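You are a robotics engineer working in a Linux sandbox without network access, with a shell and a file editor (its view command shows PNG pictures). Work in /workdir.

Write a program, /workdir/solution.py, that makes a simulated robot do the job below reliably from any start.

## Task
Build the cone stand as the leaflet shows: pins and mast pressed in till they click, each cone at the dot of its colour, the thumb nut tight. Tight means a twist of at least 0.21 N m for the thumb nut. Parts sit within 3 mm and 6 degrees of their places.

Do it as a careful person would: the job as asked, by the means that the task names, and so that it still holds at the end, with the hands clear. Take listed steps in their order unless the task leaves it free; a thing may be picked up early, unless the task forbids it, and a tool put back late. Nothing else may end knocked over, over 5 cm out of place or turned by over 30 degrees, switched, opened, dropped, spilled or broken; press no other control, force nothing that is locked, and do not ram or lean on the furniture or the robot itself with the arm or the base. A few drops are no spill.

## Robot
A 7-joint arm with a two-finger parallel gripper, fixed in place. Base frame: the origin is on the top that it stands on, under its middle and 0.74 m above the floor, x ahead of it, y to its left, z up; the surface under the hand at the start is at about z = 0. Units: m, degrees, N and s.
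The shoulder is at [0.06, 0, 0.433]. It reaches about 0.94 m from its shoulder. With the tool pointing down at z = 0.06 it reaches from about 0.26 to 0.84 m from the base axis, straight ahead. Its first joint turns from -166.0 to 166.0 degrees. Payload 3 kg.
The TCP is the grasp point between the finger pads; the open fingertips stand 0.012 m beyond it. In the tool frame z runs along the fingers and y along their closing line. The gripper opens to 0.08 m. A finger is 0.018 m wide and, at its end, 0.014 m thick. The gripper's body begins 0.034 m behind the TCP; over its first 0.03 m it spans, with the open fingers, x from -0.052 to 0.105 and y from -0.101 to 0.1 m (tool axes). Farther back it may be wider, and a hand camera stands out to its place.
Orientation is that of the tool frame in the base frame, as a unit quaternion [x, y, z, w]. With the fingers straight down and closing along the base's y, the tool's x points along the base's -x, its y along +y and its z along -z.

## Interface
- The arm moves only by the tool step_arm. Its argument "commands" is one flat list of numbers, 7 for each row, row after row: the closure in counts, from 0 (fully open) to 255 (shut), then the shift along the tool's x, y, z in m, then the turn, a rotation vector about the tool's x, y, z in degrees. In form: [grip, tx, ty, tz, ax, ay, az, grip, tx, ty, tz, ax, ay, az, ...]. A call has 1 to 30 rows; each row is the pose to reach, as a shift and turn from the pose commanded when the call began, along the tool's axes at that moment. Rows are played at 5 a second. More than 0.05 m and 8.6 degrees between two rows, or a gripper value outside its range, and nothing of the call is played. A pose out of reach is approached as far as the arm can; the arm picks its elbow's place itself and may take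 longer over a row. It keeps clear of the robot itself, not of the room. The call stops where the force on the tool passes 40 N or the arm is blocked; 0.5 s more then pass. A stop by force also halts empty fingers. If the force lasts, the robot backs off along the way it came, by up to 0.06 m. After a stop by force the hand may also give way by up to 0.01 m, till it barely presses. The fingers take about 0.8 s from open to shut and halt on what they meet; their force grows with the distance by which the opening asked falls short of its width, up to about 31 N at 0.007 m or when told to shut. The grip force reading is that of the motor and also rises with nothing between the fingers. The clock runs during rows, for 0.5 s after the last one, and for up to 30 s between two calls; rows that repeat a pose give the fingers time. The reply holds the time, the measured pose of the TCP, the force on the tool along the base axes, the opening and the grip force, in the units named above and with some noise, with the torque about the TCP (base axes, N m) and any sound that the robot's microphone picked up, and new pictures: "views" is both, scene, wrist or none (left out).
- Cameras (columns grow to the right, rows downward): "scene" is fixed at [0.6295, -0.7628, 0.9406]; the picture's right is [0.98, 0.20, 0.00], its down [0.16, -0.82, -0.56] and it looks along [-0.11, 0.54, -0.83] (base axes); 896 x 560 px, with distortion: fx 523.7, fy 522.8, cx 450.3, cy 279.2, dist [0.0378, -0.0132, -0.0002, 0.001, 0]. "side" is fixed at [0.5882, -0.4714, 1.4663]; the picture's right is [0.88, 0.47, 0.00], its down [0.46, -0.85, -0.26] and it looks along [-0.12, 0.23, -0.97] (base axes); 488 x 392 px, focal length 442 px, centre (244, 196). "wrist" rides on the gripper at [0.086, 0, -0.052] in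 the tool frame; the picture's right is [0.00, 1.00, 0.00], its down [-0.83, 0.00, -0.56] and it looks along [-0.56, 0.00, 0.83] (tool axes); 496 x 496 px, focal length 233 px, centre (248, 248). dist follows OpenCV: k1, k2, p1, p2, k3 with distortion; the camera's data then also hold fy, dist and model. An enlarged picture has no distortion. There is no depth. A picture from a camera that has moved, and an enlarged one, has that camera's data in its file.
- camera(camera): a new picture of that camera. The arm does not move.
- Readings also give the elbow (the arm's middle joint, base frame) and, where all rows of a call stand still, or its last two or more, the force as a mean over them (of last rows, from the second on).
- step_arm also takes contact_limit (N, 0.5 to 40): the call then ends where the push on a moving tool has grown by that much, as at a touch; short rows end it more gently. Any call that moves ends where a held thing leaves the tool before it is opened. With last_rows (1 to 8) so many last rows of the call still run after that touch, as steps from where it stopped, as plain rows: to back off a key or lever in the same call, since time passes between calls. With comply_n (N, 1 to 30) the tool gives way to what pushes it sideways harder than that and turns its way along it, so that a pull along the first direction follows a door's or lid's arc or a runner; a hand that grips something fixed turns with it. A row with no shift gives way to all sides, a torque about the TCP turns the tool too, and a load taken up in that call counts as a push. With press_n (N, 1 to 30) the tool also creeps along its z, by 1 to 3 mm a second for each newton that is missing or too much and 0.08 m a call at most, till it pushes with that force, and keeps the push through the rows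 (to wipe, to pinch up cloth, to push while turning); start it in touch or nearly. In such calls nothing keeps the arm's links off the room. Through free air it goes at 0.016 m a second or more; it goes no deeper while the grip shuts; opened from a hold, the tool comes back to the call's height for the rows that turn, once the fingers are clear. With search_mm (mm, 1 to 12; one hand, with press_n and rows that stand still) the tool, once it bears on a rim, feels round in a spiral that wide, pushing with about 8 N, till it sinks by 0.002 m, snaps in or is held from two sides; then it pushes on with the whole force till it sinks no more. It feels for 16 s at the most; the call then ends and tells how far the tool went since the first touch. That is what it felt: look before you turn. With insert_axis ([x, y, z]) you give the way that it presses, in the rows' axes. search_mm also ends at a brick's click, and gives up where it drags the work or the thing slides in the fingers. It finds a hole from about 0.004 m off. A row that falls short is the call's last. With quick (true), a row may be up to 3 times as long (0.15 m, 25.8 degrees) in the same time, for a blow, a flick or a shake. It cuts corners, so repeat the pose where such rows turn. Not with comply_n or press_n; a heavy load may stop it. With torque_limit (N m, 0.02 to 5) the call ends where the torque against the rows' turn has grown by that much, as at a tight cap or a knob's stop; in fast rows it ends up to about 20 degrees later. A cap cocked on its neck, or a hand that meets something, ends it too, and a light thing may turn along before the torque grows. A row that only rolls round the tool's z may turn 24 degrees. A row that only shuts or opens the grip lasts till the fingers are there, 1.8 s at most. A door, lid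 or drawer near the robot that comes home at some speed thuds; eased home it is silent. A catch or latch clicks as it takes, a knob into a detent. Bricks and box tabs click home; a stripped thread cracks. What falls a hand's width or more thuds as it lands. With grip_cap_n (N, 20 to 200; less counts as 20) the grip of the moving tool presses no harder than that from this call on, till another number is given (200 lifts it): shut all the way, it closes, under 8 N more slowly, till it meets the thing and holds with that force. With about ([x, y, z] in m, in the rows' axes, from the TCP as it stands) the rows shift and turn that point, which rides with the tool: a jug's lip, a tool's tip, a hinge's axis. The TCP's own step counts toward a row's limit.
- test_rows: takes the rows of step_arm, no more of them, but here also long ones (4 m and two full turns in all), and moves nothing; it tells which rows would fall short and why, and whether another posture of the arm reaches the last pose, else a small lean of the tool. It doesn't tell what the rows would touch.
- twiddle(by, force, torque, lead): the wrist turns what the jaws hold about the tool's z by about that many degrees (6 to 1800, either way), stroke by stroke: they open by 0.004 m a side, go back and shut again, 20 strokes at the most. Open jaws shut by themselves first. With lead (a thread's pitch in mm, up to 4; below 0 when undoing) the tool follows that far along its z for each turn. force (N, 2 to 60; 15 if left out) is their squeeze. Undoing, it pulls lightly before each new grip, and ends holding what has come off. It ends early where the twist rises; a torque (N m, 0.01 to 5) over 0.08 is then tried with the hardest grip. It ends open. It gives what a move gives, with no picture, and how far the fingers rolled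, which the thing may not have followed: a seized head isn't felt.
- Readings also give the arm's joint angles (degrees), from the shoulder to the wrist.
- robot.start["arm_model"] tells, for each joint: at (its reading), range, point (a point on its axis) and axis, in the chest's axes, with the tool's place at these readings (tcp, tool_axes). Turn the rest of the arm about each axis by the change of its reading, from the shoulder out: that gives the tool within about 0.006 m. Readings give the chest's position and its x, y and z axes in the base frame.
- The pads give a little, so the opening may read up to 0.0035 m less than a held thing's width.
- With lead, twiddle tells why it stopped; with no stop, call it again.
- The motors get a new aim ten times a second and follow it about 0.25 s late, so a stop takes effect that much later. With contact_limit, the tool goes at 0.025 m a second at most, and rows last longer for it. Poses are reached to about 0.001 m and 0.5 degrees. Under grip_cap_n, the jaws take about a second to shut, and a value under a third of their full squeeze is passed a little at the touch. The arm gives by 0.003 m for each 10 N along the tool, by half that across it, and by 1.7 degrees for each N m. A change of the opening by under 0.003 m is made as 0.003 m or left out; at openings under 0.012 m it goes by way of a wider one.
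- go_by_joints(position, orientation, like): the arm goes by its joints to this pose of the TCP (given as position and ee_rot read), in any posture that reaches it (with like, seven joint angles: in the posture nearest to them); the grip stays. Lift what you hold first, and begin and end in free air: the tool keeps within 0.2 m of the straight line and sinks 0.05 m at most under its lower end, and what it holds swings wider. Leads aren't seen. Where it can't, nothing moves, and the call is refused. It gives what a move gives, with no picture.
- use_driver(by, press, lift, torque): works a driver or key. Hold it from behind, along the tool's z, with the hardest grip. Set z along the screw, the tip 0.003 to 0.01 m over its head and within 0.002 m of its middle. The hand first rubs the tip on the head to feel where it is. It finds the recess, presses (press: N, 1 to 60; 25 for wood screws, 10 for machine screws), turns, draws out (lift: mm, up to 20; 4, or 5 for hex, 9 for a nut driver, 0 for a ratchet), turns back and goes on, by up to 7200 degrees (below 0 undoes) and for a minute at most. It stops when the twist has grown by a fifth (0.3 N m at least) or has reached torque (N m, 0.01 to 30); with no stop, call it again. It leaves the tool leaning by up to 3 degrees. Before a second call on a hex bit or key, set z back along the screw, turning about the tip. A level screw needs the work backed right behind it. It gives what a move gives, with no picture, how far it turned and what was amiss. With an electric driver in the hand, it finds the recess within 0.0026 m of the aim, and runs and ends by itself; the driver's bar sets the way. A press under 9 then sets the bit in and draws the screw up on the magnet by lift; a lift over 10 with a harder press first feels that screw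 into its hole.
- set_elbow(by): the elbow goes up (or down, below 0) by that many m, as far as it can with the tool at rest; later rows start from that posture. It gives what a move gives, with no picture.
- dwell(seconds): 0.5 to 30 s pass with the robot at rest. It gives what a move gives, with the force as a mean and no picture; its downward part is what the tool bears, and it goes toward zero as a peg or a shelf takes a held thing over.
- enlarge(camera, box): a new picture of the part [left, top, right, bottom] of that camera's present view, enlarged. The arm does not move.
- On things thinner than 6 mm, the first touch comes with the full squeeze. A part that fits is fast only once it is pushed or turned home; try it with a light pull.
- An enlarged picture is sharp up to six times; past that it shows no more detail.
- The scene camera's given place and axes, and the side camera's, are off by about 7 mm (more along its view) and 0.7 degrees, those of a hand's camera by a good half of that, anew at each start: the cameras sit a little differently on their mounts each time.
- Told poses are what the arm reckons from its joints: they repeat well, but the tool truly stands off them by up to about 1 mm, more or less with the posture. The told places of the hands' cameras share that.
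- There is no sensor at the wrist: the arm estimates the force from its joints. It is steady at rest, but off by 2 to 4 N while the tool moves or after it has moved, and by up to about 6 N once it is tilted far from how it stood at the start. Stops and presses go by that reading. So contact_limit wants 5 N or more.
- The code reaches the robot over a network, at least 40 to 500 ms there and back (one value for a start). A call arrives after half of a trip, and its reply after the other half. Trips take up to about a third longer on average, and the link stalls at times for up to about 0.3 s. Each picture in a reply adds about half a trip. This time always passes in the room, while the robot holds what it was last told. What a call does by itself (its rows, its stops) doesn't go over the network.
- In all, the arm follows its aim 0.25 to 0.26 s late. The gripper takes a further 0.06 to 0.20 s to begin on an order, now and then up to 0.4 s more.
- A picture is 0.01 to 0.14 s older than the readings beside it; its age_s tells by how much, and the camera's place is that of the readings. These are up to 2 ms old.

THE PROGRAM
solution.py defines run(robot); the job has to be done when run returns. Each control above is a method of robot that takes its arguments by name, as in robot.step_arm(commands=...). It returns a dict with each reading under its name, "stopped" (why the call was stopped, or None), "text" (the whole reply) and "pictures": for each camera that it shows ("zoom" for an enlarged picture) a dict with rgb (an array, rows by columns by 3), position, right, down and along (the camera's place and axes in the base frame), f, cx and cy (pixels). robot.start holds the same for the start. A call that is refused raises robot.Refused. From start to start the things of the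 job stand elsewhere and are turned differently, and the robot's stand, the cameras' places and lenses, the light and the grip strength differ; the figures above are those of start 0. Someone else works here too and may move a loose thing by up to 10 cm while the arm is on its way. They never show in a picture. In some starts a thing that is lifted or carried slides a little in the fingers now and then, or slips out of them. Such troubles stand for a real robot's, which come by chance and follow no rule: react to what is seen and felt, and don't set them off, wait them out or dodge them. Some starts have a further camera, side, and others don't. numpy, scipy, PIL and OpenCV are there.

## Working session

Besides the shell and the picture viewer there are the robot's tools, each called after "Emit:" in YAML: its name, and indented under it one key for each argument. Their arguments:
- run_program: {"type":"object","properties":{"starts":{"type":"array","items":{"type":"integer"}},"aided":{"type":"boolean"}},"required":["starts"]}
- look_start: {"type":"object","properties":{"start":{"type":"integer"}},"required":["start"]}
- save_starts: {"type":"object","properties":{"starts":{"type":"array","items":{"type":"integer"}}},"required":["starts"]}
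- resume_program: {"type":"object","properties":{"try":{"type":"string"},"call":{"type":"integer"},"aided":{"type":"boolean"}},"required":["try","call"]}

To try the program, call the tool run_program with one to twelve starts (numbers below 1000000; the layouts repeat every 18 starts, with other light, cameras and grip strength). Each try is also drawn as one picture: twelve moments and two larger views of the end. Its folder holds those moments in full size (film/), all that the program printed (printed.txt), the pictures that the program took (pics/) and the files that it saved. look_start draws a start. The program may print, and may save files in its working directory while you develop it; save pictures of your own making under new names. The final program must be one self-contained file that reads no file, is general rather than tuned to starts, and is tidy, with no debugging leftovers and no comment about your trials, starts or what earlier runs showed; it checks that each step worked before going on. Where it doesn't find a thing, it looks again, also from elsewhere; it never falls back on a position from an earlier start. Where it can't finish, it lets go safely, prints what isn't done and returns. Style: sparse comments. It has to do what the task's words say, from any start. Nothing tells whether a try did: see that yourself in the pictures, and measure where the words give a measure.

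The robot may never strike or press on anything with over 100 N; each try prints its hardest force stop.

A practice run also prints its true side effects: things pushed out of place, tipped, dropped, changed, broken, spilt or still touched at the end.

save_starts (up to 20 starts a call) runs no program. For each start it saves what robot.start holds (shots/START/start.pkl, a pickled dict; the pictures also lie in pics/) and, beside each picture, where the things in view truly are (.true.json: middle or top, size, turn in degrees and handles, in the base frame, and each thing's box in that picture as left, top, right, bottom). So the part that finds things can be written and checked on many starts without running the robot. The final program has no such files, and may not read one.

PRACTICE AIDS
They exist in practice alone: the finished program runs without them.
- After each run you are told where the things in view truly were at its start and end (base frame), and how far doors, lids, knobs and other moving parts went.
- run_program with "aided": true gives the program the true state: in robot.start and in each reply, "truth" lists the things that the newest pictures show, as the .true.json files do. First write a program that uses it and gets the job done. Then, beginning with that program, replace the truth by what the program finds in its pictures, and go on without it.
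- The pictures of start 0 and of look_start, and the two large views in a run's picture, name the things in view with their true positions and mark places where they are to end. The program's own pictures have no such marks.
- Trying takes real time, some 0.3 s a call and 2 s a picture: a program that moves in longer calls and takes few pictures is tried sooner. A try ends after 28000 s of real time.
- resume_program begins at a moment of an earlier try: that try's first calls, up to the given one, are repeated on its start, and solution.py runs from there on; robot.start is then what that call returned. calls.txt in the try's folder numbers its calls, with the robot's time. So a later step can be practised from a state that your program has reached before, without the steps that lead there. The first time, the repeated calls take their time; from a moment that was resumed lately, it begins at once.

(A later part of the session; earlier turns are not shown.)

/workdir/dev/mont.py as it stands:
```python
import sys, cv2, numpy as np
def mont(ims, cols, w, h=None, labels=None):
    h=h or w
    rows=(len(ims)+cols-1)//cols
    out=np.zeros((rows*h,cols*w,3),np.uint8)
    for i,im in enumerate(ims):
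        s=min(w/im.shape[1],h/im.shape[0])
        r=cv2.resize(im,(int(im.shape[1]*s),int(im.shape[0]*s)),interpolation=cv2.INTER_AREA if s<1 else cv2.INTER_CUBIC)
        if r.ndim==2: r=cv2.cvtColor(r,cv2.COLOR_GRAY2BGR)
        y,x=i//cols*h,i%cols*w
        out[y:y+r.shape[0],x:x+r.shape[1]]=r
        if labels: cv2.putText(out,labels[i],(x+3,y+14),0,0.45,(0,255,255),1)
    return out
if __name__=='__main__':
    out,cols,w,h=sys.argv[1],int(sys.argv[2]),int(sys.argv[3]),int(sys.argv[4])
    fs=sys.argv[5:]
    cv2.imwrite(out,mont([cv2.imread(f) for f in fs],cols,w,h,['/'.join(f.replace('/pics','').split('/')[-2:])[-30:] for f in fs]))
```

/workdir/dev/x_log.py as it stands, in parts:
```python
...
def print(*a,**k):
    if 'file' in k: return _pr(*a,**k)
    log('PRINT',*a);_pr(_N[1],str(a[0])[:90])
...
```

Emit:
run_program:
  starts: [2000,2019,2038,2057,2076,2095,2114,2133,2152,2171]

```text
start 2000: the program ran to its end; ended at 1150 s after 729 calls; force stops 0; side effects: none; picture: runs/027_start2000/film.png
truly, at the start (base frame, m): cone stand base middle [0.491, 0.487, 0.019], turned 83.0 degrees; cone seat middle [0.35, 0.214, 0.014], turned -67.0 degrees; yellow overlock cone middle [0.744, 0.039, 0.055], turned 41.0 degrees; cone seat middle [0.343, 0.072, 0.014], turned 179.0 degrees; green overlock cone middle [0.654, 0.308, 0.055], turned -57.0 degrees; cone seat middle [0.207, 0.069, 0.014], turned 107.0 degrees; red overlock cone middle [0.829, 0.244, 0.055], turned -68.0 degrees; cone seat middle [0.149, 0.36, 0.014], turned -4.0 degrees; blue overlock cone middle [0.792, 0.336, 0.055], turned -9.0 degrees; thread guide middle [0.535, 0.148, 0.01], turned 101.0 degrees; thick washer middle [0.365, 0.148, 0.004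], turned -81.0 degrees; spool pin middle [0.159, 0.53, 0.055], turned -23.0 degrees; spool pin middle [0.196, 0.514, 0.055], turned -23.0 degrees; spool pin middle [0.233, 0.498, 0.055], turned -23.0 degrees; spool pin middle [0.269, 0.483, 0.055], turned -23.0 degrees; square mast middle [0.311, 0.465, 0.115], turned -23.0 degrees
truly, at the end (base frame, m): cone stand base middle [0.491, 0.487, 0.019], turned 83.0 degrees; cone seat middle [0.498, 0.447, 0.04], turned 81.0 degrees; yellow overlock cone middle [0.491, 0.369, 0.085], turned -100.0 degrees; cone seat middle [0.508, 0.524, 0.04], turned -91.0 degrees; green overlock cone middle [0.499, 0.447, 0.085], turned -102.0 degrees; cone seat middle [0.49, 0.369, 0.04], turned 41.0 degrees; red overlock cone middle [0.508, 0.525, 0.085], turned 106.0 degrees; cone seat middle [0.517, 0.602, 0.04], turned 170.0 degrees; blue overlock cone middle [0.517, 0.603, 0.085], turned 41.0 degrees; thread guide middle [0.475, 0.489, 0.2], turned 83.0 degrees; thick washer middle [0.451, 0.492, 0.214], turned -51.0 degrees; spool pin middle [0.49, 0.369, 0.06], turned -140.0 degrees; spool pin middle [0.499, 0.447, 0.06], turned 37.0 degrees; square mast middle [0.452, 0.492, 0.12], turned -97.0 degrees; thumb nut middle [0.452, 0.492, 0.225], turned -151.0 degrees; leaflet middle [0.842, 0.531, 0.133], turned 3.0 degrees
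seat: the arm was stopped on its way: the held thing left the tool; the commanded pose is now the measured one
seat: the hand did not get to it: stopped in row 17: the force on the tool changed by as much as was asked; the commanded pose now lies on the row's line, as far along as the tool got
seat: lifting it was stopped: stopped in row 7: the held thing left the tool; the commanded pose is now the measured one
The stand is built; the thumb nut bore a twist of 0.41 N m.

start 2019: the program ran to its end; ended at 1273 s after 786 calls; force stops 0; side effects: none; picture: runs/027_start2019/film.png
truly, at the start (base frame, m): cone stand base middle [0.24, -0.492, 0.019], turned -87.0 degrees; cone seat middle [0.217, 0.07, 0.014], turned -81.0 degrees; yellow overlock cone middle [0.059, -0.825, 0.055], turned 56.0 degrees; cone seat middle [0.01, -0.166, 0.014], turned -62.0 degrees; green overlock cone middle [-0.023, -0.557, 0.055], turned 166.0 degrees; cone seat middle [0.363, -0.275, 0.014], turned 176.0 degrees; red overlock cone middle [0.188, -0.849, 0.055], turned 105.0 degrees; cone seat middle [0.102, -0.242, 0.014], turned -177.0 degrees; blue overlock cone middle [0.124, -0.722, 0.055], turned -76.0 degrees; thread guide middle [0.016, -0.362, 0.01], turned 19.0 degrees; thick washer middle [0.252, -0.741, 0.004], turned -16.0 degrees; spool pin middle [0.2, -0.062, 0.055], turned -71.0 degrees; spool pin middle [0.212, -0.1, 0.055], turned -71.0 degrees; spool pin middle [0.225, -0.138, 0.055], turned -71.0 degrees; spool pin middle [0.238, -0.176, 0.055], turned -71.0 degrees; square mast middle [0.252, -0.219, 0.115], turned -71.0 degrees
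truly, at the end (base frame, m): cone stand base middle [0.24, -0.492, 0.019], turned -87.0 degrees; cone seat middle [0.234, -0.61, 0.04], turned -151.0 degrees; yellow overlock cone middle [0.222, -0.377, 0.085], turned -137.0 degrees; cone seat middle [0.222, -0.376, 0.04], turned 16.0 degrees; green overlock cone middle [0.226, -0.455, 0.085], turned 179.0 degrees; cone seat middle [0.226, -0.454, 0.04], turned 110.0 degrees; red overlock cone middle [0.23, -0.533, 0.085], turned -22.0 degrees; cone seat middle [0.23, -0.532, 0.04], turned 59.0 degrees; blue overlock cone middle [0.234, -0.611, 0.085], turned 32.0 degrees; thread guide middle [0.256, -0.492, 0.2], turned -87.0 degrees; thick washer middle [0.28, -0.49, 0.214], turned 93.0 degrees; spool pin middle [0.222, -0.376, 0.06], turned -115.0 degrees; spool pin middle [0.226, -0.454, 0.06], turned -114.0 degrees; spool pin middle [0.23, -0.532, 0.06], turned -152.0 degrees; spool pin middle [0.234, -0.61, 0.06], turned 24.0 degrees; square mast middle [0.28, -0.49, 0.12], turned -87.0 degrees
pin: the arm was stopped on its way: the held thing left the tool; the commanded pose is now the measured one
seat: the arm was stopped on its way: the held thing left the tool; the commanded pose is now the measured one
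green cone: the arm was stopped on its way: the held thing left the tool; the commanded pose is now the measured one
thumb nut: the arm was stopped on its way: the held thing left the tool; the commanded pose is now the measured one
The stand is built; the thumb nut bore a twist of 0.29 N m.

start 2038: the program ran to its end; ended at 1061 s after 629 calls; force stops 0; side effects: none; picture: runs/027_start2038/film.png
truly, at the start (base frame, m): cone stand base middle [0.479, 0.24, 0.019], turned -9.0 degrees; cone seat middle [0.222, 0.202, 0.014], turned -81.0 degrees; yellow overlock cone middle [0.83, 0.156, 0.055], turned 59.0 degrees; cone seat middle [0.418, -0.063, 0.014], turned 127.0 degrees; green overlock cone middle [0.727, -0.014, 0.055], turned 69.0 degrees; cone seat middle [0.225, 0.38, 0.014], turned 38.0 degrees; red overlock cone middle [0.84, 0.289, 0.055], turned -22.0 degrees; cone seat middle [0.19, 0.493, 0.014], turned 1.0 degrees; blue overlock cone middle [0.709, 0.255, 0.055], turned -141.0 degrees; thread guide middle [0.404, 0.097, 0.01], turned 3.0 degrees; thick washer middle [0.572, 0.052, 0.004], turned 127.0 degrees; spool pin middle [0.06, 0.285, 0.055], turned 0.0 degrees; spool pin middle [0.1, 0.285, 0.055], turned 0.0 degrees; spool pin middle [0.14, 0.285, 0.055], turned 0.0 degrees; spool pin middle [0.18, 0.285, 0.055], turned 0.0 degrees; square mast middle [0.225, 0.285, 0.115], turned 0.0 degrees
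truly, at the end (base frame, m): cone stand base middle [0.479, 0.24, 0.019], turned -9.0 degrees; cone seat middle [0.362, 0.246, 0.04], turned 53.0 degrees; yellow overlock cone middle [0.361, 0.246, 0.085], turned -115.0 degrees; cone seat middle [0.593, 0.21, 0.04], turned 59.0 degrees; green overlock cone middle [0.439, 0.234, 0.085], turned 76.0 degrees; cone seat middle [0.438, 0.234, 0.04], turned -8.0 degrees; red overlock cone middle [0.515, 0.222, 0.085], turned 133.0 degrees; cone seat middle [0.515, 0.222, 0.04], turned -27.0 degrees; blue overlock cone middle [0.593, 0.211, 0.085], turned -165.0 degrees; thread guide middle [0.481, 0.256, 0.2], turned -9.0 degrees; thick washer middle [0.485, 0.28, 0.214], turned -172.0 degrees; spool pin middle [0.361, 0.246, 0.06], turned -114.0 degrees; spool pin middle [0.438, 0.234, 0.06], turned -114.0 degrees; spool pin middle [0.516, 0.222, 0.06], turned -114.0 degrees; spool pin middle [0.593, 0.21, 0.06], turned -144.0 degrees; square mast middle [0.485, 0.28, 0.12], turned -99.0 degrees
seat: it is no longer where it was
The stand is built; the thumb nut bore a twist of 0.45 N m.

start 2057: the program ran to its end; ended at 1422 s after 797 calls; force stops 0; side effects: none; picture: runs/027_start2057/film.png
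truly, at the start (base frame, m): cone stand base middle [0.543, -0.156, 0.019], turned -44.0 degrees; cone seat middle [0.272, 0.01, 0.014], turned -68.0 degrees; yellow overlock cone middle [0.638, -0.504, 0.055], turned -171.0 degrees; cone seat middle [0.204, -0.145, 0.014], turned -59.0 degrees; green overlock cone middle [0.707, -0.41, 0.055], turned -110.0 degrees; cone seat middle [0.601, 0.02, 0.014], turned 117.0 degrees; red overlock cone middle [0.726, -0.563, 0.055], turned 70.0 degrees; cone seat middle [0.348, -0.049, 0.014], turned 151.0 degrees; blue overlock cone middle [0.736, -0.296, 0.055], turned -142.0 degrees; thread guide middle [0.336, -0.308, 0.01], turned 74.0 degrees; thick washer middle [0.803, -0.373, 0.004], turned -114.0 degrees; spool pin middle [0.293, 0.174, 0.055], turned -27.0 degrees; spool pin middle [0.329, 0.156, 0.055], turned -27.0 degrees; spool pin middle [0.364, 0.138, 0.055], turned -27.0 degrees; spool pin middle [0.4, 0.12, 0.055], turned -27.0 degrees; square mast middle [0.44, 0.099, 0.115], turned -27.0 degrees
truly, at the end (base frame, m): cone stand base middle [0.543, -0.156, 0.019], turned -44.0 degrees; cone seat middle [0.45, -0.084, 0.04], turned -59.0 degrees; yellow overlock cone middle [0.451, -0.085, 0.085], turned -4.0 degrees; cone seat middle [0.506, -0.138, 0.04], turned -3.0 degrees; green overlock cone middle [0.507, -0.139, 0.085], turned -137.0 degrees; cone seat middle [0.619, -0.246, 0.04], turned 73.0 degrees; red overlock cone middle [0.562, -0.192, 0.085], turned -94.0 degrees; cone seat middle [0.562, -0.192, 0.04], turned 65.0 degrees; blue overlock cone middle [0.619, -0.245, 0.085], turned 77.0 degrees; thread guide middle [0.554, -0.145, 0.2], turned -44.0 degrees; thick washer middle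 [0.571, -0.127, 0.214], turned -69.0 degrees; spool pin middle [0.45, -0.084, 0.06], turned 166.0 degrees; spool pin middle [0.506, -0.138, 0.06], turned -33.0 degrees; spool pin middle [0.563, -0.192, 0.06], turned -81.0 degrees; spool pin middle [0.619, -0.246, 0.06], turned -149.0 degrees; square mast middle [0.57, -0.127, 0.12], turned 136.0 degrees
washer: the fingers missed it
seat: lifting it was stopped: stopped in row 8: the held thing left the tool; the commanded pose is now the measured one
thumb nut: the arm was stopped on its way: the held thing left the tool; the commanded pose is now the measured one
The stand is built; the thumb nut bore a twist of 0.39 N m.

start 2076: the program ran to its end; ended at 1195 s after 624 calls; force stops 0; side effects: none; picture: runs/027_start2076/film.png
truly, at the start (base frame, m): cone stand base middle [0.628, 0.005, 0.019], turned -160.0 degrees; cone seat middle [0.262, -0.062, 0.014], turned 145.0 degrees; yellow overlock cone middle [0.738, -0.488, 0.055], turned 65.0 degrees; cone seat middle [0.529, 0.176, 0.014], turned -44.0 degrees; green overlock cone middle [0.535, -0.457, 0.055], turned -155.0 degrees; cone seat middle [0.374, 0.344, 0.014], turned -92.0 degrees; red overlock cone middle [0.805, -0.437, 0.055], turned -62.0 degrees; cone seat middle [0.449, 0.207, 0.014], turned -53.0 degrees; blue overlock cone middle [0.795, -0.32, 0.055], turned 113.0 degrees; thread guide middle [0.449, -0.271, 0.01], turned 44.0 degrees; thick washer middle [0.39, -0.149, 0.004], turned 132.0 degrees; spool pin middle [0.244, 0.145, 0.055], turned -22.0 degrees; spool pin middle [0.281, 0.13, 0.055], turned -22.0 degrees; spool pin middle [0.318, 0.115, 0.055], turned -22.0 degrees; spool pin middle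 [0.355, 0.1, 0.055], turned -22.0 degrees; square mast middle [0.397, 0.083, 0.115], turned -22.0 degrees
truly, at the end (base frame, m): cone stand base middle [0.628, 0.005, 0.019], turned -160.0 degrees; cone seat middle [0.734, 0.056, 0.04], turned -34.0 degrees; yellow overlock cone middle [0.733, 0.056, 0.085], turned 84.0 degrees; cone seat middle [0.587, 0.003, 0.04], turned -85.0 degrees; green overlock cone middle [0.661, 0.029, 0.085], turned 6.0 degrees; cone seat middle [0.661, 0.029, 0.04], turned -95.0 degrees; red overlock cone middle [0.587, 0.003, 0.085], turned 135.0 degrees; cone seat middle [0.514, -0.023, 0.04], turned 124.0 degrees; blue overlock cone middle [0.514, -0.023, 0.085], turned 141.0 degrees; thread guide middle [0.633, -0.011, 0.2], turned -161.0 degrees; thick washer middle [0.641, -0.034, 0.214], turned -96.0 degrees; spool pin middle [0.734, 0.055, 0.06], turned 70.0 degrees; spool pin middle [0.66, 0.029, 0.06], turned -42.0 degrees; spool pin middle [0.587, 0.003, 0.06], turned 48.0 degrees; spool pin middle [0.513, -0.023, 0.06], turned 134.0 degrees; square mast middle [0.641, -0.033, 0.12], turned 20.0 degrees
green cone: the arm was stopped on its way: the held thing left the tool; the commanded pose is now the measured one
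The stand is built; the thumb nut bore a twist of 0.43 N m.

start 2095: the program ran to its end; ended at 1201 s after 565 calls; force stops 0; side effects: none; picture: runs/027_start2095/film.png
truly, at the start (base frame, m): cone stand base middle [0.569, -0.127, 0.019], turned -44.0 degrees; cone seat middle [0.217, 0.042, 0.014], turned -9.0 degrees; yellow overlock cone middle [0.626, -0.51, 0.055], turned -22.0 degrees; cone seat middle [0.234, -0.22, 0.014], turned -115.0 degrees; green overlock cone middle [0.708, -0.436, 0.055], turned -173.0 degrees; cone seat middle [0.292, -0.051, 0.014], turned -146.0 degrees; red overlock cone middle [0.843, -0.36, 0.055], turned -173.0 degrees; cone seat middle [0.321, -0.16, 0.014], turned -94.0 degrees; blue overlock cone middle [0.615, -0.35, 0.055], turned -64.0 degrees; thread guide middle [0.366, -0.318, 0.01], turned -111.0 degrees; thick washer middle [0.482, -0.427, 0.004], turned -51.0 degrees; spool pin middle [0.334, 0.218, 0.055], turned -69.0 degrees; spool pin middle [0.348, 0.181, 0.055], turned -69.0 degrees; spool pin middle [0.362, 0.143, 0.055], turned -69.0 degrees; spool pin middle [0.376, 0.106, 0.055], turned -69.0 degrees; square mast middle [0.392, 0.064, 0.115], turned -69.0 degrees
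truly, at the end (base frame, m): cone stand base middle [0.569, -0.127, 0.019], turned -44.0 degrees; cone seat middle [0.476, -0.055, 0.04], turned 7.0 degrees; yellow overlock cone middle [0.476, -0.054, 0.085], turned 144.0 degrees; cone seat middle [0.645, -0.217, 0.04], turned -61.0 degrees; green overlock cone middle [0.532, -0.109, 0.085], turned -7.0 degrees; cone seat middle [0.532, -0.109, 0.04], turned -137.0 degrees; red overlock cone middle [0.588, -0.163, 0.085], turned 23.0 degrees; cone seat middle [0.588, -0.163, 0.04], turned 108.0 degrees; blue overlock cone middle [0.645, -0.217, 0.085], turned 12.0 degrees; thread guide middle [0.58, -0.116, 0.2], turned -44.0 degrees; thick washer middle [0.597, -0.098, 0.214], turned 115.0 degrees; spool pin middle [0.476, -0.055, 0.06], turned 157.0 degrees; spool pin middle [0.532, -0.109, 0.06], turned -16.0 degrees; spool pin middle [0.588, -0.163, 0.06], turned -6.0 degrees; spool pin middle [0.645, -0.217, 0.06], turned 151.0 degrees; square mast middle [0.596, -0.098, 0.12], turned -134.0 degrees
The stand is built; the thumb nut bore a twist of 0.43 N m.

start 2114: the program ran to its end; ended at 1110 s after 678 calls; force stops 0; side effects: none; picture: runs/027_start2114/film.png
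truly, at the start (base frame, m): cone stand base middle [0.496, 0.365, 0.019], turned -91.0 degrees; cone seat middle [0.259, 0.051, 0.014], turned -125.0 degrees; yellow overlock cone middle [0.902, 0.203, 0.055], turned 55.0 degrees; cone seat middle [0.343, 0.256, 0.014], turned 129.0 degrees; green overlock cone middle [0.701, 0.018, 0.055], turned 32.0 degrees; cone seat middle [0.432, 0.046, 0.014], turned 126.0 degrees; red overlock cone middle [0.736, 0.196, 0.055], turned -42.0 degrees; cone seat middle [0.221, 0.225, 0.014], turned 61.0 degrees; blue overlock cone middle [0.626, 0.301, 0.055], turned 42.0 degrees; thread guide middle [0.48, 0.146, 0.01], turned 0.0 degrees; thick washer middle [0.523, 0.02, 0.004], turned -11.0 degrees; spool pin middle [0.165, 0.459, 0.055], turned -9.0 degrees; spool pin middle [0.205, 0.453, 0.055], turned -9.0 degrees; spool pin middle [0.244, 0.447, 0.055], turned -9.0 degrees; spool pin middle [0.284, 0.441, 0.055], turned -9.0 degrees; square mast middle [0.328, 0.434, 0.115], turned -9.0 degrees
truly, at the end (base frame, m): cone stand base middle [0.496, 0.365, 0.019], turned -91.0 degrees; cone seat middle [0.483, 0.326, 0.04], turned 164.0 degrees; yellow overlock cone middle [0.486, 0.482, 0.085], turned -140.0 degrees; cone seat middle [0.484, 0.404, 0.04], turned -21.0 degrees; green overlock cone middle [0.484, 0.404, 0.085], turned 76.0 degrees; cone seat middle [0.483, 0.248, 0.04], turned 119.0 degrees; red overlock cone middle [0.484, 0.326, 0.085], turned -88.0 degrees; cone seat middle [0.486, 0.482, 0.04], turned 60.0 degrees; blue overlock cone middle [0.483, 0.248, 0.085], turned -93.0 degrees; thread guide middle [0.512, 0.365, 0.2], turned -91.0 degrees; thick washer middle [0.537, 0.364, 0.214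], turned 115.0 degrees; spool pin middle [0.485, 0.482, 0.06], turned 179.0 degrees; spool pin middle [0.485, 0.404, 0.06], turned 127.0 degrees; spool pin middle [0.484, 0.326, 0.06], turned 51.0 degrees; square mast middle [0.536, 0.365, 0.12], turned -91.0 degrees; thumb nut middle [0.536, 0.365, 0.225], turned 58.0 degrees
mast: lifting it was stopped: stopped in row 7: the held thing left the tool; the commanded pose is now the measured one
The stand is built; the thumb nut bore a twist of 0.33 N m.

start 2133: the program ran to its end; ended at 979 s after 573 calls; force stops 0; side effects: none; picture: runs/027_start2133/film.png
truly, at the start (base frame, m): cone stand base middle [0.524, -0.171, 0.019], turned 135.0 degrees; cone seat middle [0.301, -0.291, 0.014], turned -150.0 degrees; yellow overlock cone middle [0.651, -0.534, 0.055], turned 27.0 degrees; cone seat middle [0.156, -0.31, 0.014], turned 35.0 degrees; green overlock cone middle [0.617, -0.395, 0.055], turned 36.0 degrees; cone seat middle [0.241, 0.057, 0.014], turned -49.0 degrees; red overlock cone middle [0.765, -0.413, 0.055], turned 97.0 degrees; cone seat middle [0.237, -0.083, 0.014], turned -159.0 degrees; blue overlock cone middle [0.69, -0.32, 0.055], turned 175.0 degrees; thread guide middle [0.372, -0.236, 0.01], turned -45.0 degrees; thick washer middle [0.588, -0.007, 0.004], turned 84.0 degrees; spool pin middle [0.238, 0.21, 0.055], turned -46.0 degrees; spool pin middle [0.266, 0.181, 0.055], turned -46.0 degrees; spool pin middle [0.294, 0.152, 0.055], turned -46.0 degrees; spool pin middle [0.321, 0.124, 0.055], turned -46.0 degrees; square mast middle [0.353, 0.091, 0.115], turned -46.0 degrees
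truly, at the end (base frame, m): cone stand base middle [0.523, -0.171, 0.019], turned 135.0 degrees; cone seat middle [0.449, -0.08, 0.04], turned 0.0 degrees; yellow overlock cone middle [0.615, -0.244, 0.085], turned 41.0 degrees; cone seat middle [0.504, -0.135, 0.04], turned 4.0 degrees; green overlock cone middle [0.56, -0.19, 0.085], turned -68.0 degrees; cone seat middle [0.615, -0.244, 0.04], turned -41.0 degrees; red overlock cone middle [0.504, -0.135, 0.085], turned 90.0 degrees; cone seat middle [0.56, -0.189, 0.04], turned 35.0 degrees; blue overlock cone middle [0.449, -0.08, 0.085], turned 10.0 degrees; thread guide middle [0.512, -0.182, 0.2], turned 135.0 degrees; thick washer middle [0.495, -0.199, 0.214], turned -164.0 degrees; spool pin middle [0.615, -0.244, 0.06], turned -96.0 degrees; spool pin middle [0.56, -0.189, 0.06], turned -107.0 degrees; spool pin middle [0.504, -0.135, 0.06], turned 31.0 degrees; spool pin middle [0.448, -0.08, 0.06], turned -45.0 degrees; square mast middle [0.495, -0.199, 0.12], turned -134.0 degrees
The stand is built; the thumb nut bore a twist of 0.38 N m.

start 2152: the program ran to its end; ended at 1101 s after 702 calls; force stops 0; side effects: none; picture: runs/027_start2152/film.png
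truly, at the start (base frame, m): cone stand base middle [0.443, 0.45, 0.019], turned -89.0 degrees; cone seat middle [0.19, 0.193, 0.014], turned 35.0 degrees; yellow overlock cone middle [0.862, 0.261, 0.055], turned 121.0 degrees; cone seat middle [0.295, 0.037, 0.014], turned -165.0 degrees; green overlock cone middle [0.617, 0.327, 0.055], turned -85.0 degrees; cone seat middle [0.29, 0.4, 0.014], turned -128.0 degrees; red overlock cone middle [0.818, 0.362, 0.055], turned -71.0 degrees; cone seat middle [0.398, 0.077, 0.014], turned -77.0 degrees; blue overlock cone middle [0.725, 0.344, 0.055], turned 55.0 degrees; thread guide middle [0.603, 0.069, 0.01], turned -158.0 degrees; thick washer middle [0.384, 0.239, 0.004], turned -176.0 degrees; spool pin middle [0.033, 0.326, 0.055], turned 25.0 degrees; spool pin middle [0.07, 0.343, 0.055], turned 25.0 degrees; spool pin middle [0.106, 0.36, 0.055], turned 25.0 degrees; spool pin middle [0.142, 0.377, 0.055], turned 25.0 degrees; square mast middle [0.183, 0.396, 0.115], turned 25.0 degrees
truly, at the end (base frame, m): cone stand base middle [0.443, 0.45, 0.019], turned -89.0 degrees; cone seat middle [0.43, 0.488, 0.04], turned -175.0 degrees; yellow overlock cone middle [0.429, 0.567, 0.085], turned 136.0 degrees; cone seat middle [0.429, 0.567, 0.04], turned 88.0 degrees; green overlock cone middle [0.431, 0.489, 0.085], turned -69.0 degrees; cone seat middle [0.434, 0.333, 0.04], turned 30.0 degrees; red overlock cone middle [0.432, 0.412, 0.085], turned -85.0 degrees; cone seat middle [0.432, 0.411, 0.04], turned 164.0 degrees; blue overlock cone middle [0.434, 0.332, 0.085], turned 101.0 degrees; thread guide middle [0.46, 0.45, 0.2], turned -89.0 degrees; thick washer middle [0.484, 0.451, 0.214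], turned -138.0 degrees; spool pin middle [0.429, 0.567, 0.06], turned -168.0 degrees; spool pin middle [0.43, 0.489, 0.06], turned 63.0 degrees; spool pin middle [0.432, 0.411, 0.06], turned 54.0 degrees; spool pin middle [0.434, 0.333, 0.06], turned 91.0 degrees; square mast middle [0.483, 0.451, 0.12], turned -179.0 degrees
thumb nut: lifting it was stopped: stopped in row 7: the held thing left the tool; the commanded pose is now the measured one
The stand is built; the thumb nut bore a twist of 0.46 N m.

start 2171: the program ran to its end; ended at 927 s after 579 calls; force stops 0; side effects: none; picture: runs/027_start2171/film.png
truly, at the start (base frame, m): cone stand base middle [0.451, 0.219, 0.019], turned -2.0 degrees; cone seat middle [0.13, 0.486, 0.014], turned -66.0 degrees; yellow overlock cone middle [0.798, 0.151, 0.055], turned 103.0 degrees; cone seat middle [0.465, 0.0, 0.014], turned -19.0 degrees; green overlock cone middle [0.706, 0.113, 0.055], turned 17.0 degrees; cone seat middle [0.173, 0.134, 0.014], turned -8.0 degrees; red overlock cone middle [0.861, 0.264, 0.055], turned -159.0 degrees; cone seat middle [0.34, 0.502, 0.014], turned -142.0 degrees; blue overlock cone middle [0.674, 0.248, 0.055], turned -10.0 degrees; thread guide middle [0.445, 0.091, 0.01], turned 2.0 degrees; thick washer middle [0.447, 0.353, 0.004], turned 94.0 degrees; spool pin middle [0.081, 0.288, 0.055], turned -5.0 degrees; spool pin middle [0.12, 0.285, 0.055], turned -5.0 degrees; spool pin middle [0.16, 0.282, 0.055], turned -5.0 degrees; spool pin middle [0.2, 0.278, 0.055], turned -5.0 degrees; square mast middle [0.245, 0.274, 0.115], turned -5.0 degrees
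truly, at the end (base frame, m): cone stand base middle [0.451, 0.219, 0.019], turned -2.0 degrees; cone seat middle [0.568, 0.204, 0.04], turned -108.0 degrees; yellow overlock cone middle [0.334, 0.209, 0.085], turned -33.0 degrees; cone seat middle [0.49, 0.206, 0.04], turned -88.0 degrees; green overlock cone middle [0.413, 0.208, 0.085], turned 121.0 degrees; cone seat middle [0.334, 0.21, 0.04], turned -100.0 degrees; red overlock cone middle [0.49, 0.206, 0.085], turned 5.0 degrees; cone seat middle [0.412, 0.208, 0.04], turned -15.0 degrees; blue overlock cone middle [0.568, 0.204, 0.085], turned -56.0 degrees; thread guide middle [0.452, 0.235, 0.2], turned -2.0 degrees; thick washer middle [0.453, 0.259, 0.214], turned 70.0 degrees; spool pin middle [0.334, 0.21, 0.06], turned -136.0 degrees; spool pin middle [0.412, 0.208, 0.06], turned -106.0 degrees; spool pin middle [0.49, 0.206, 0.06], turned -107.0 degrees; spool pin middle [0.568, 0.204, 0.06], turned -152.0 degrees; square mast middle [0.452, 0.259, 0.12], turned -92.0 degrees
The stand is built; the thumb nut bore a twist of 0.29 N m.
```

```bash
cd /workdir; ls runs/027_start2000 runs/027_start2000/film; ls runs/027_start2000/pics | tail -6; python -c "
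import cv2,glob
for f in sorted(glob.glob('runs/027_start2000/film/*.png'))[-3:]+['runs/027_start2000/film.png']: print(f,cv2.imread(f).shape)"; df -h /workdir | tail -1
```

```text
runs/027_start2000:
calls.txt
film
film.png
pics
printed.txt
solution.py

runs/027_start2000/film:
00_0s.png
01_56s.png
02_87s.png
03_129s.png
04_165s.png
05_234s.png
06_291s.png
07_468s.png
08_580s.png
09_802s.png
10_962s.png
11_1150s.png
701_zoom.json
701_zoom.png
702_zoom.json
702_zoom.png
777_zoom.json
777_zoom.png
runs/027_start2000/film/09_802s.png (400, 640, 3)
runs/027_start2000/film/10_962s.png (400, 640, 3)
runs/027_start2000/film/11_1150s.png (400, 640, 3)
runs/027_start2000/film.png (1000, 1280, 3)
/dev/vda        252G   15G   68G  18% /
```

View /workdir/runs/027_start2019/film.png

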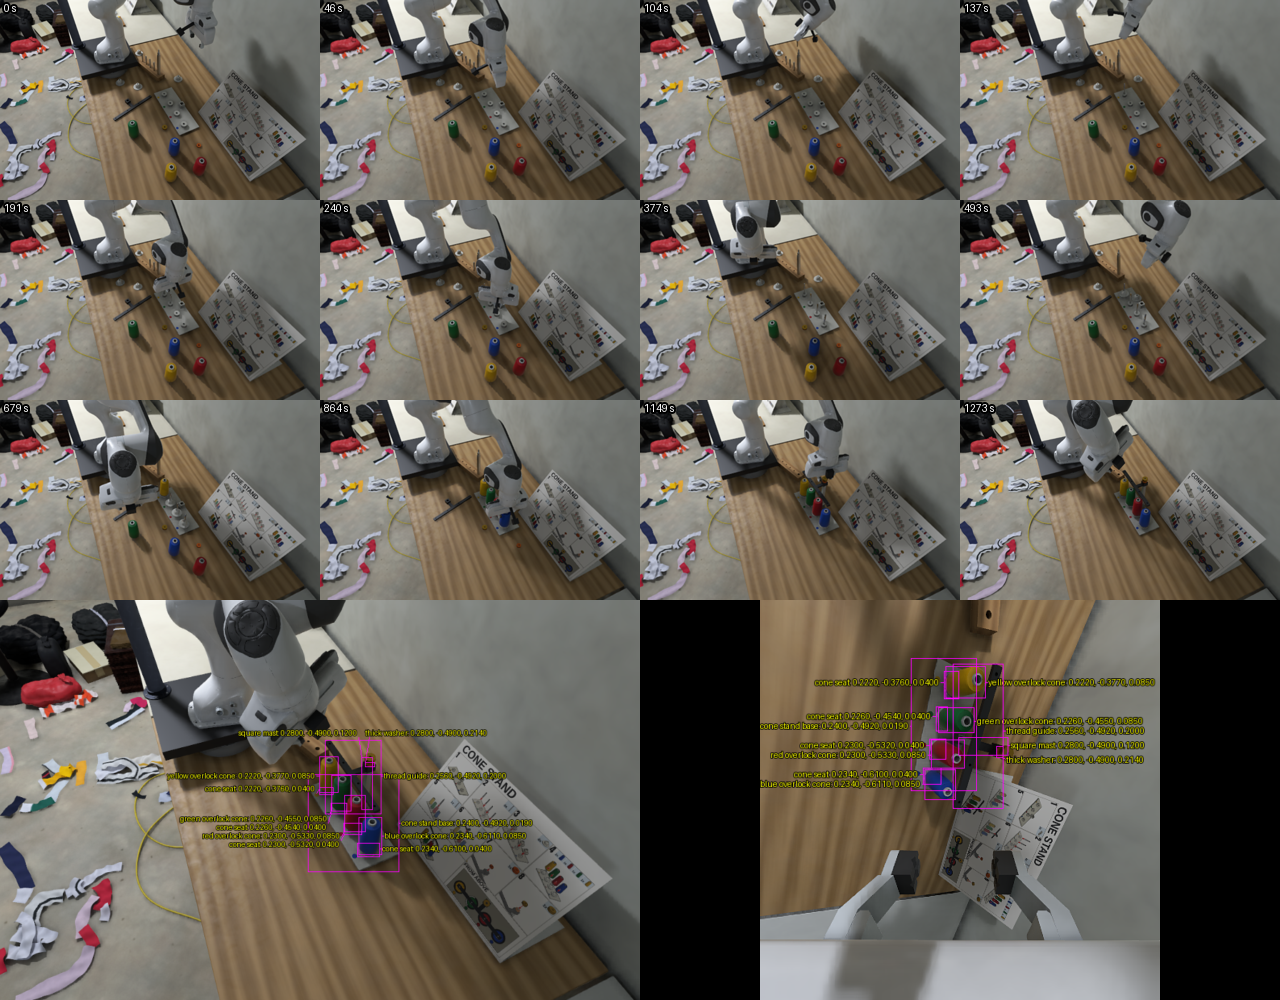

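```bash
cd /workdir && python dev/mont.py v/a.png 5 330 330 $(for d in runs/027_*; do ls $d/pics/*zoom.png | sort -V | tail -1; done)
```

```text
(no output)
```

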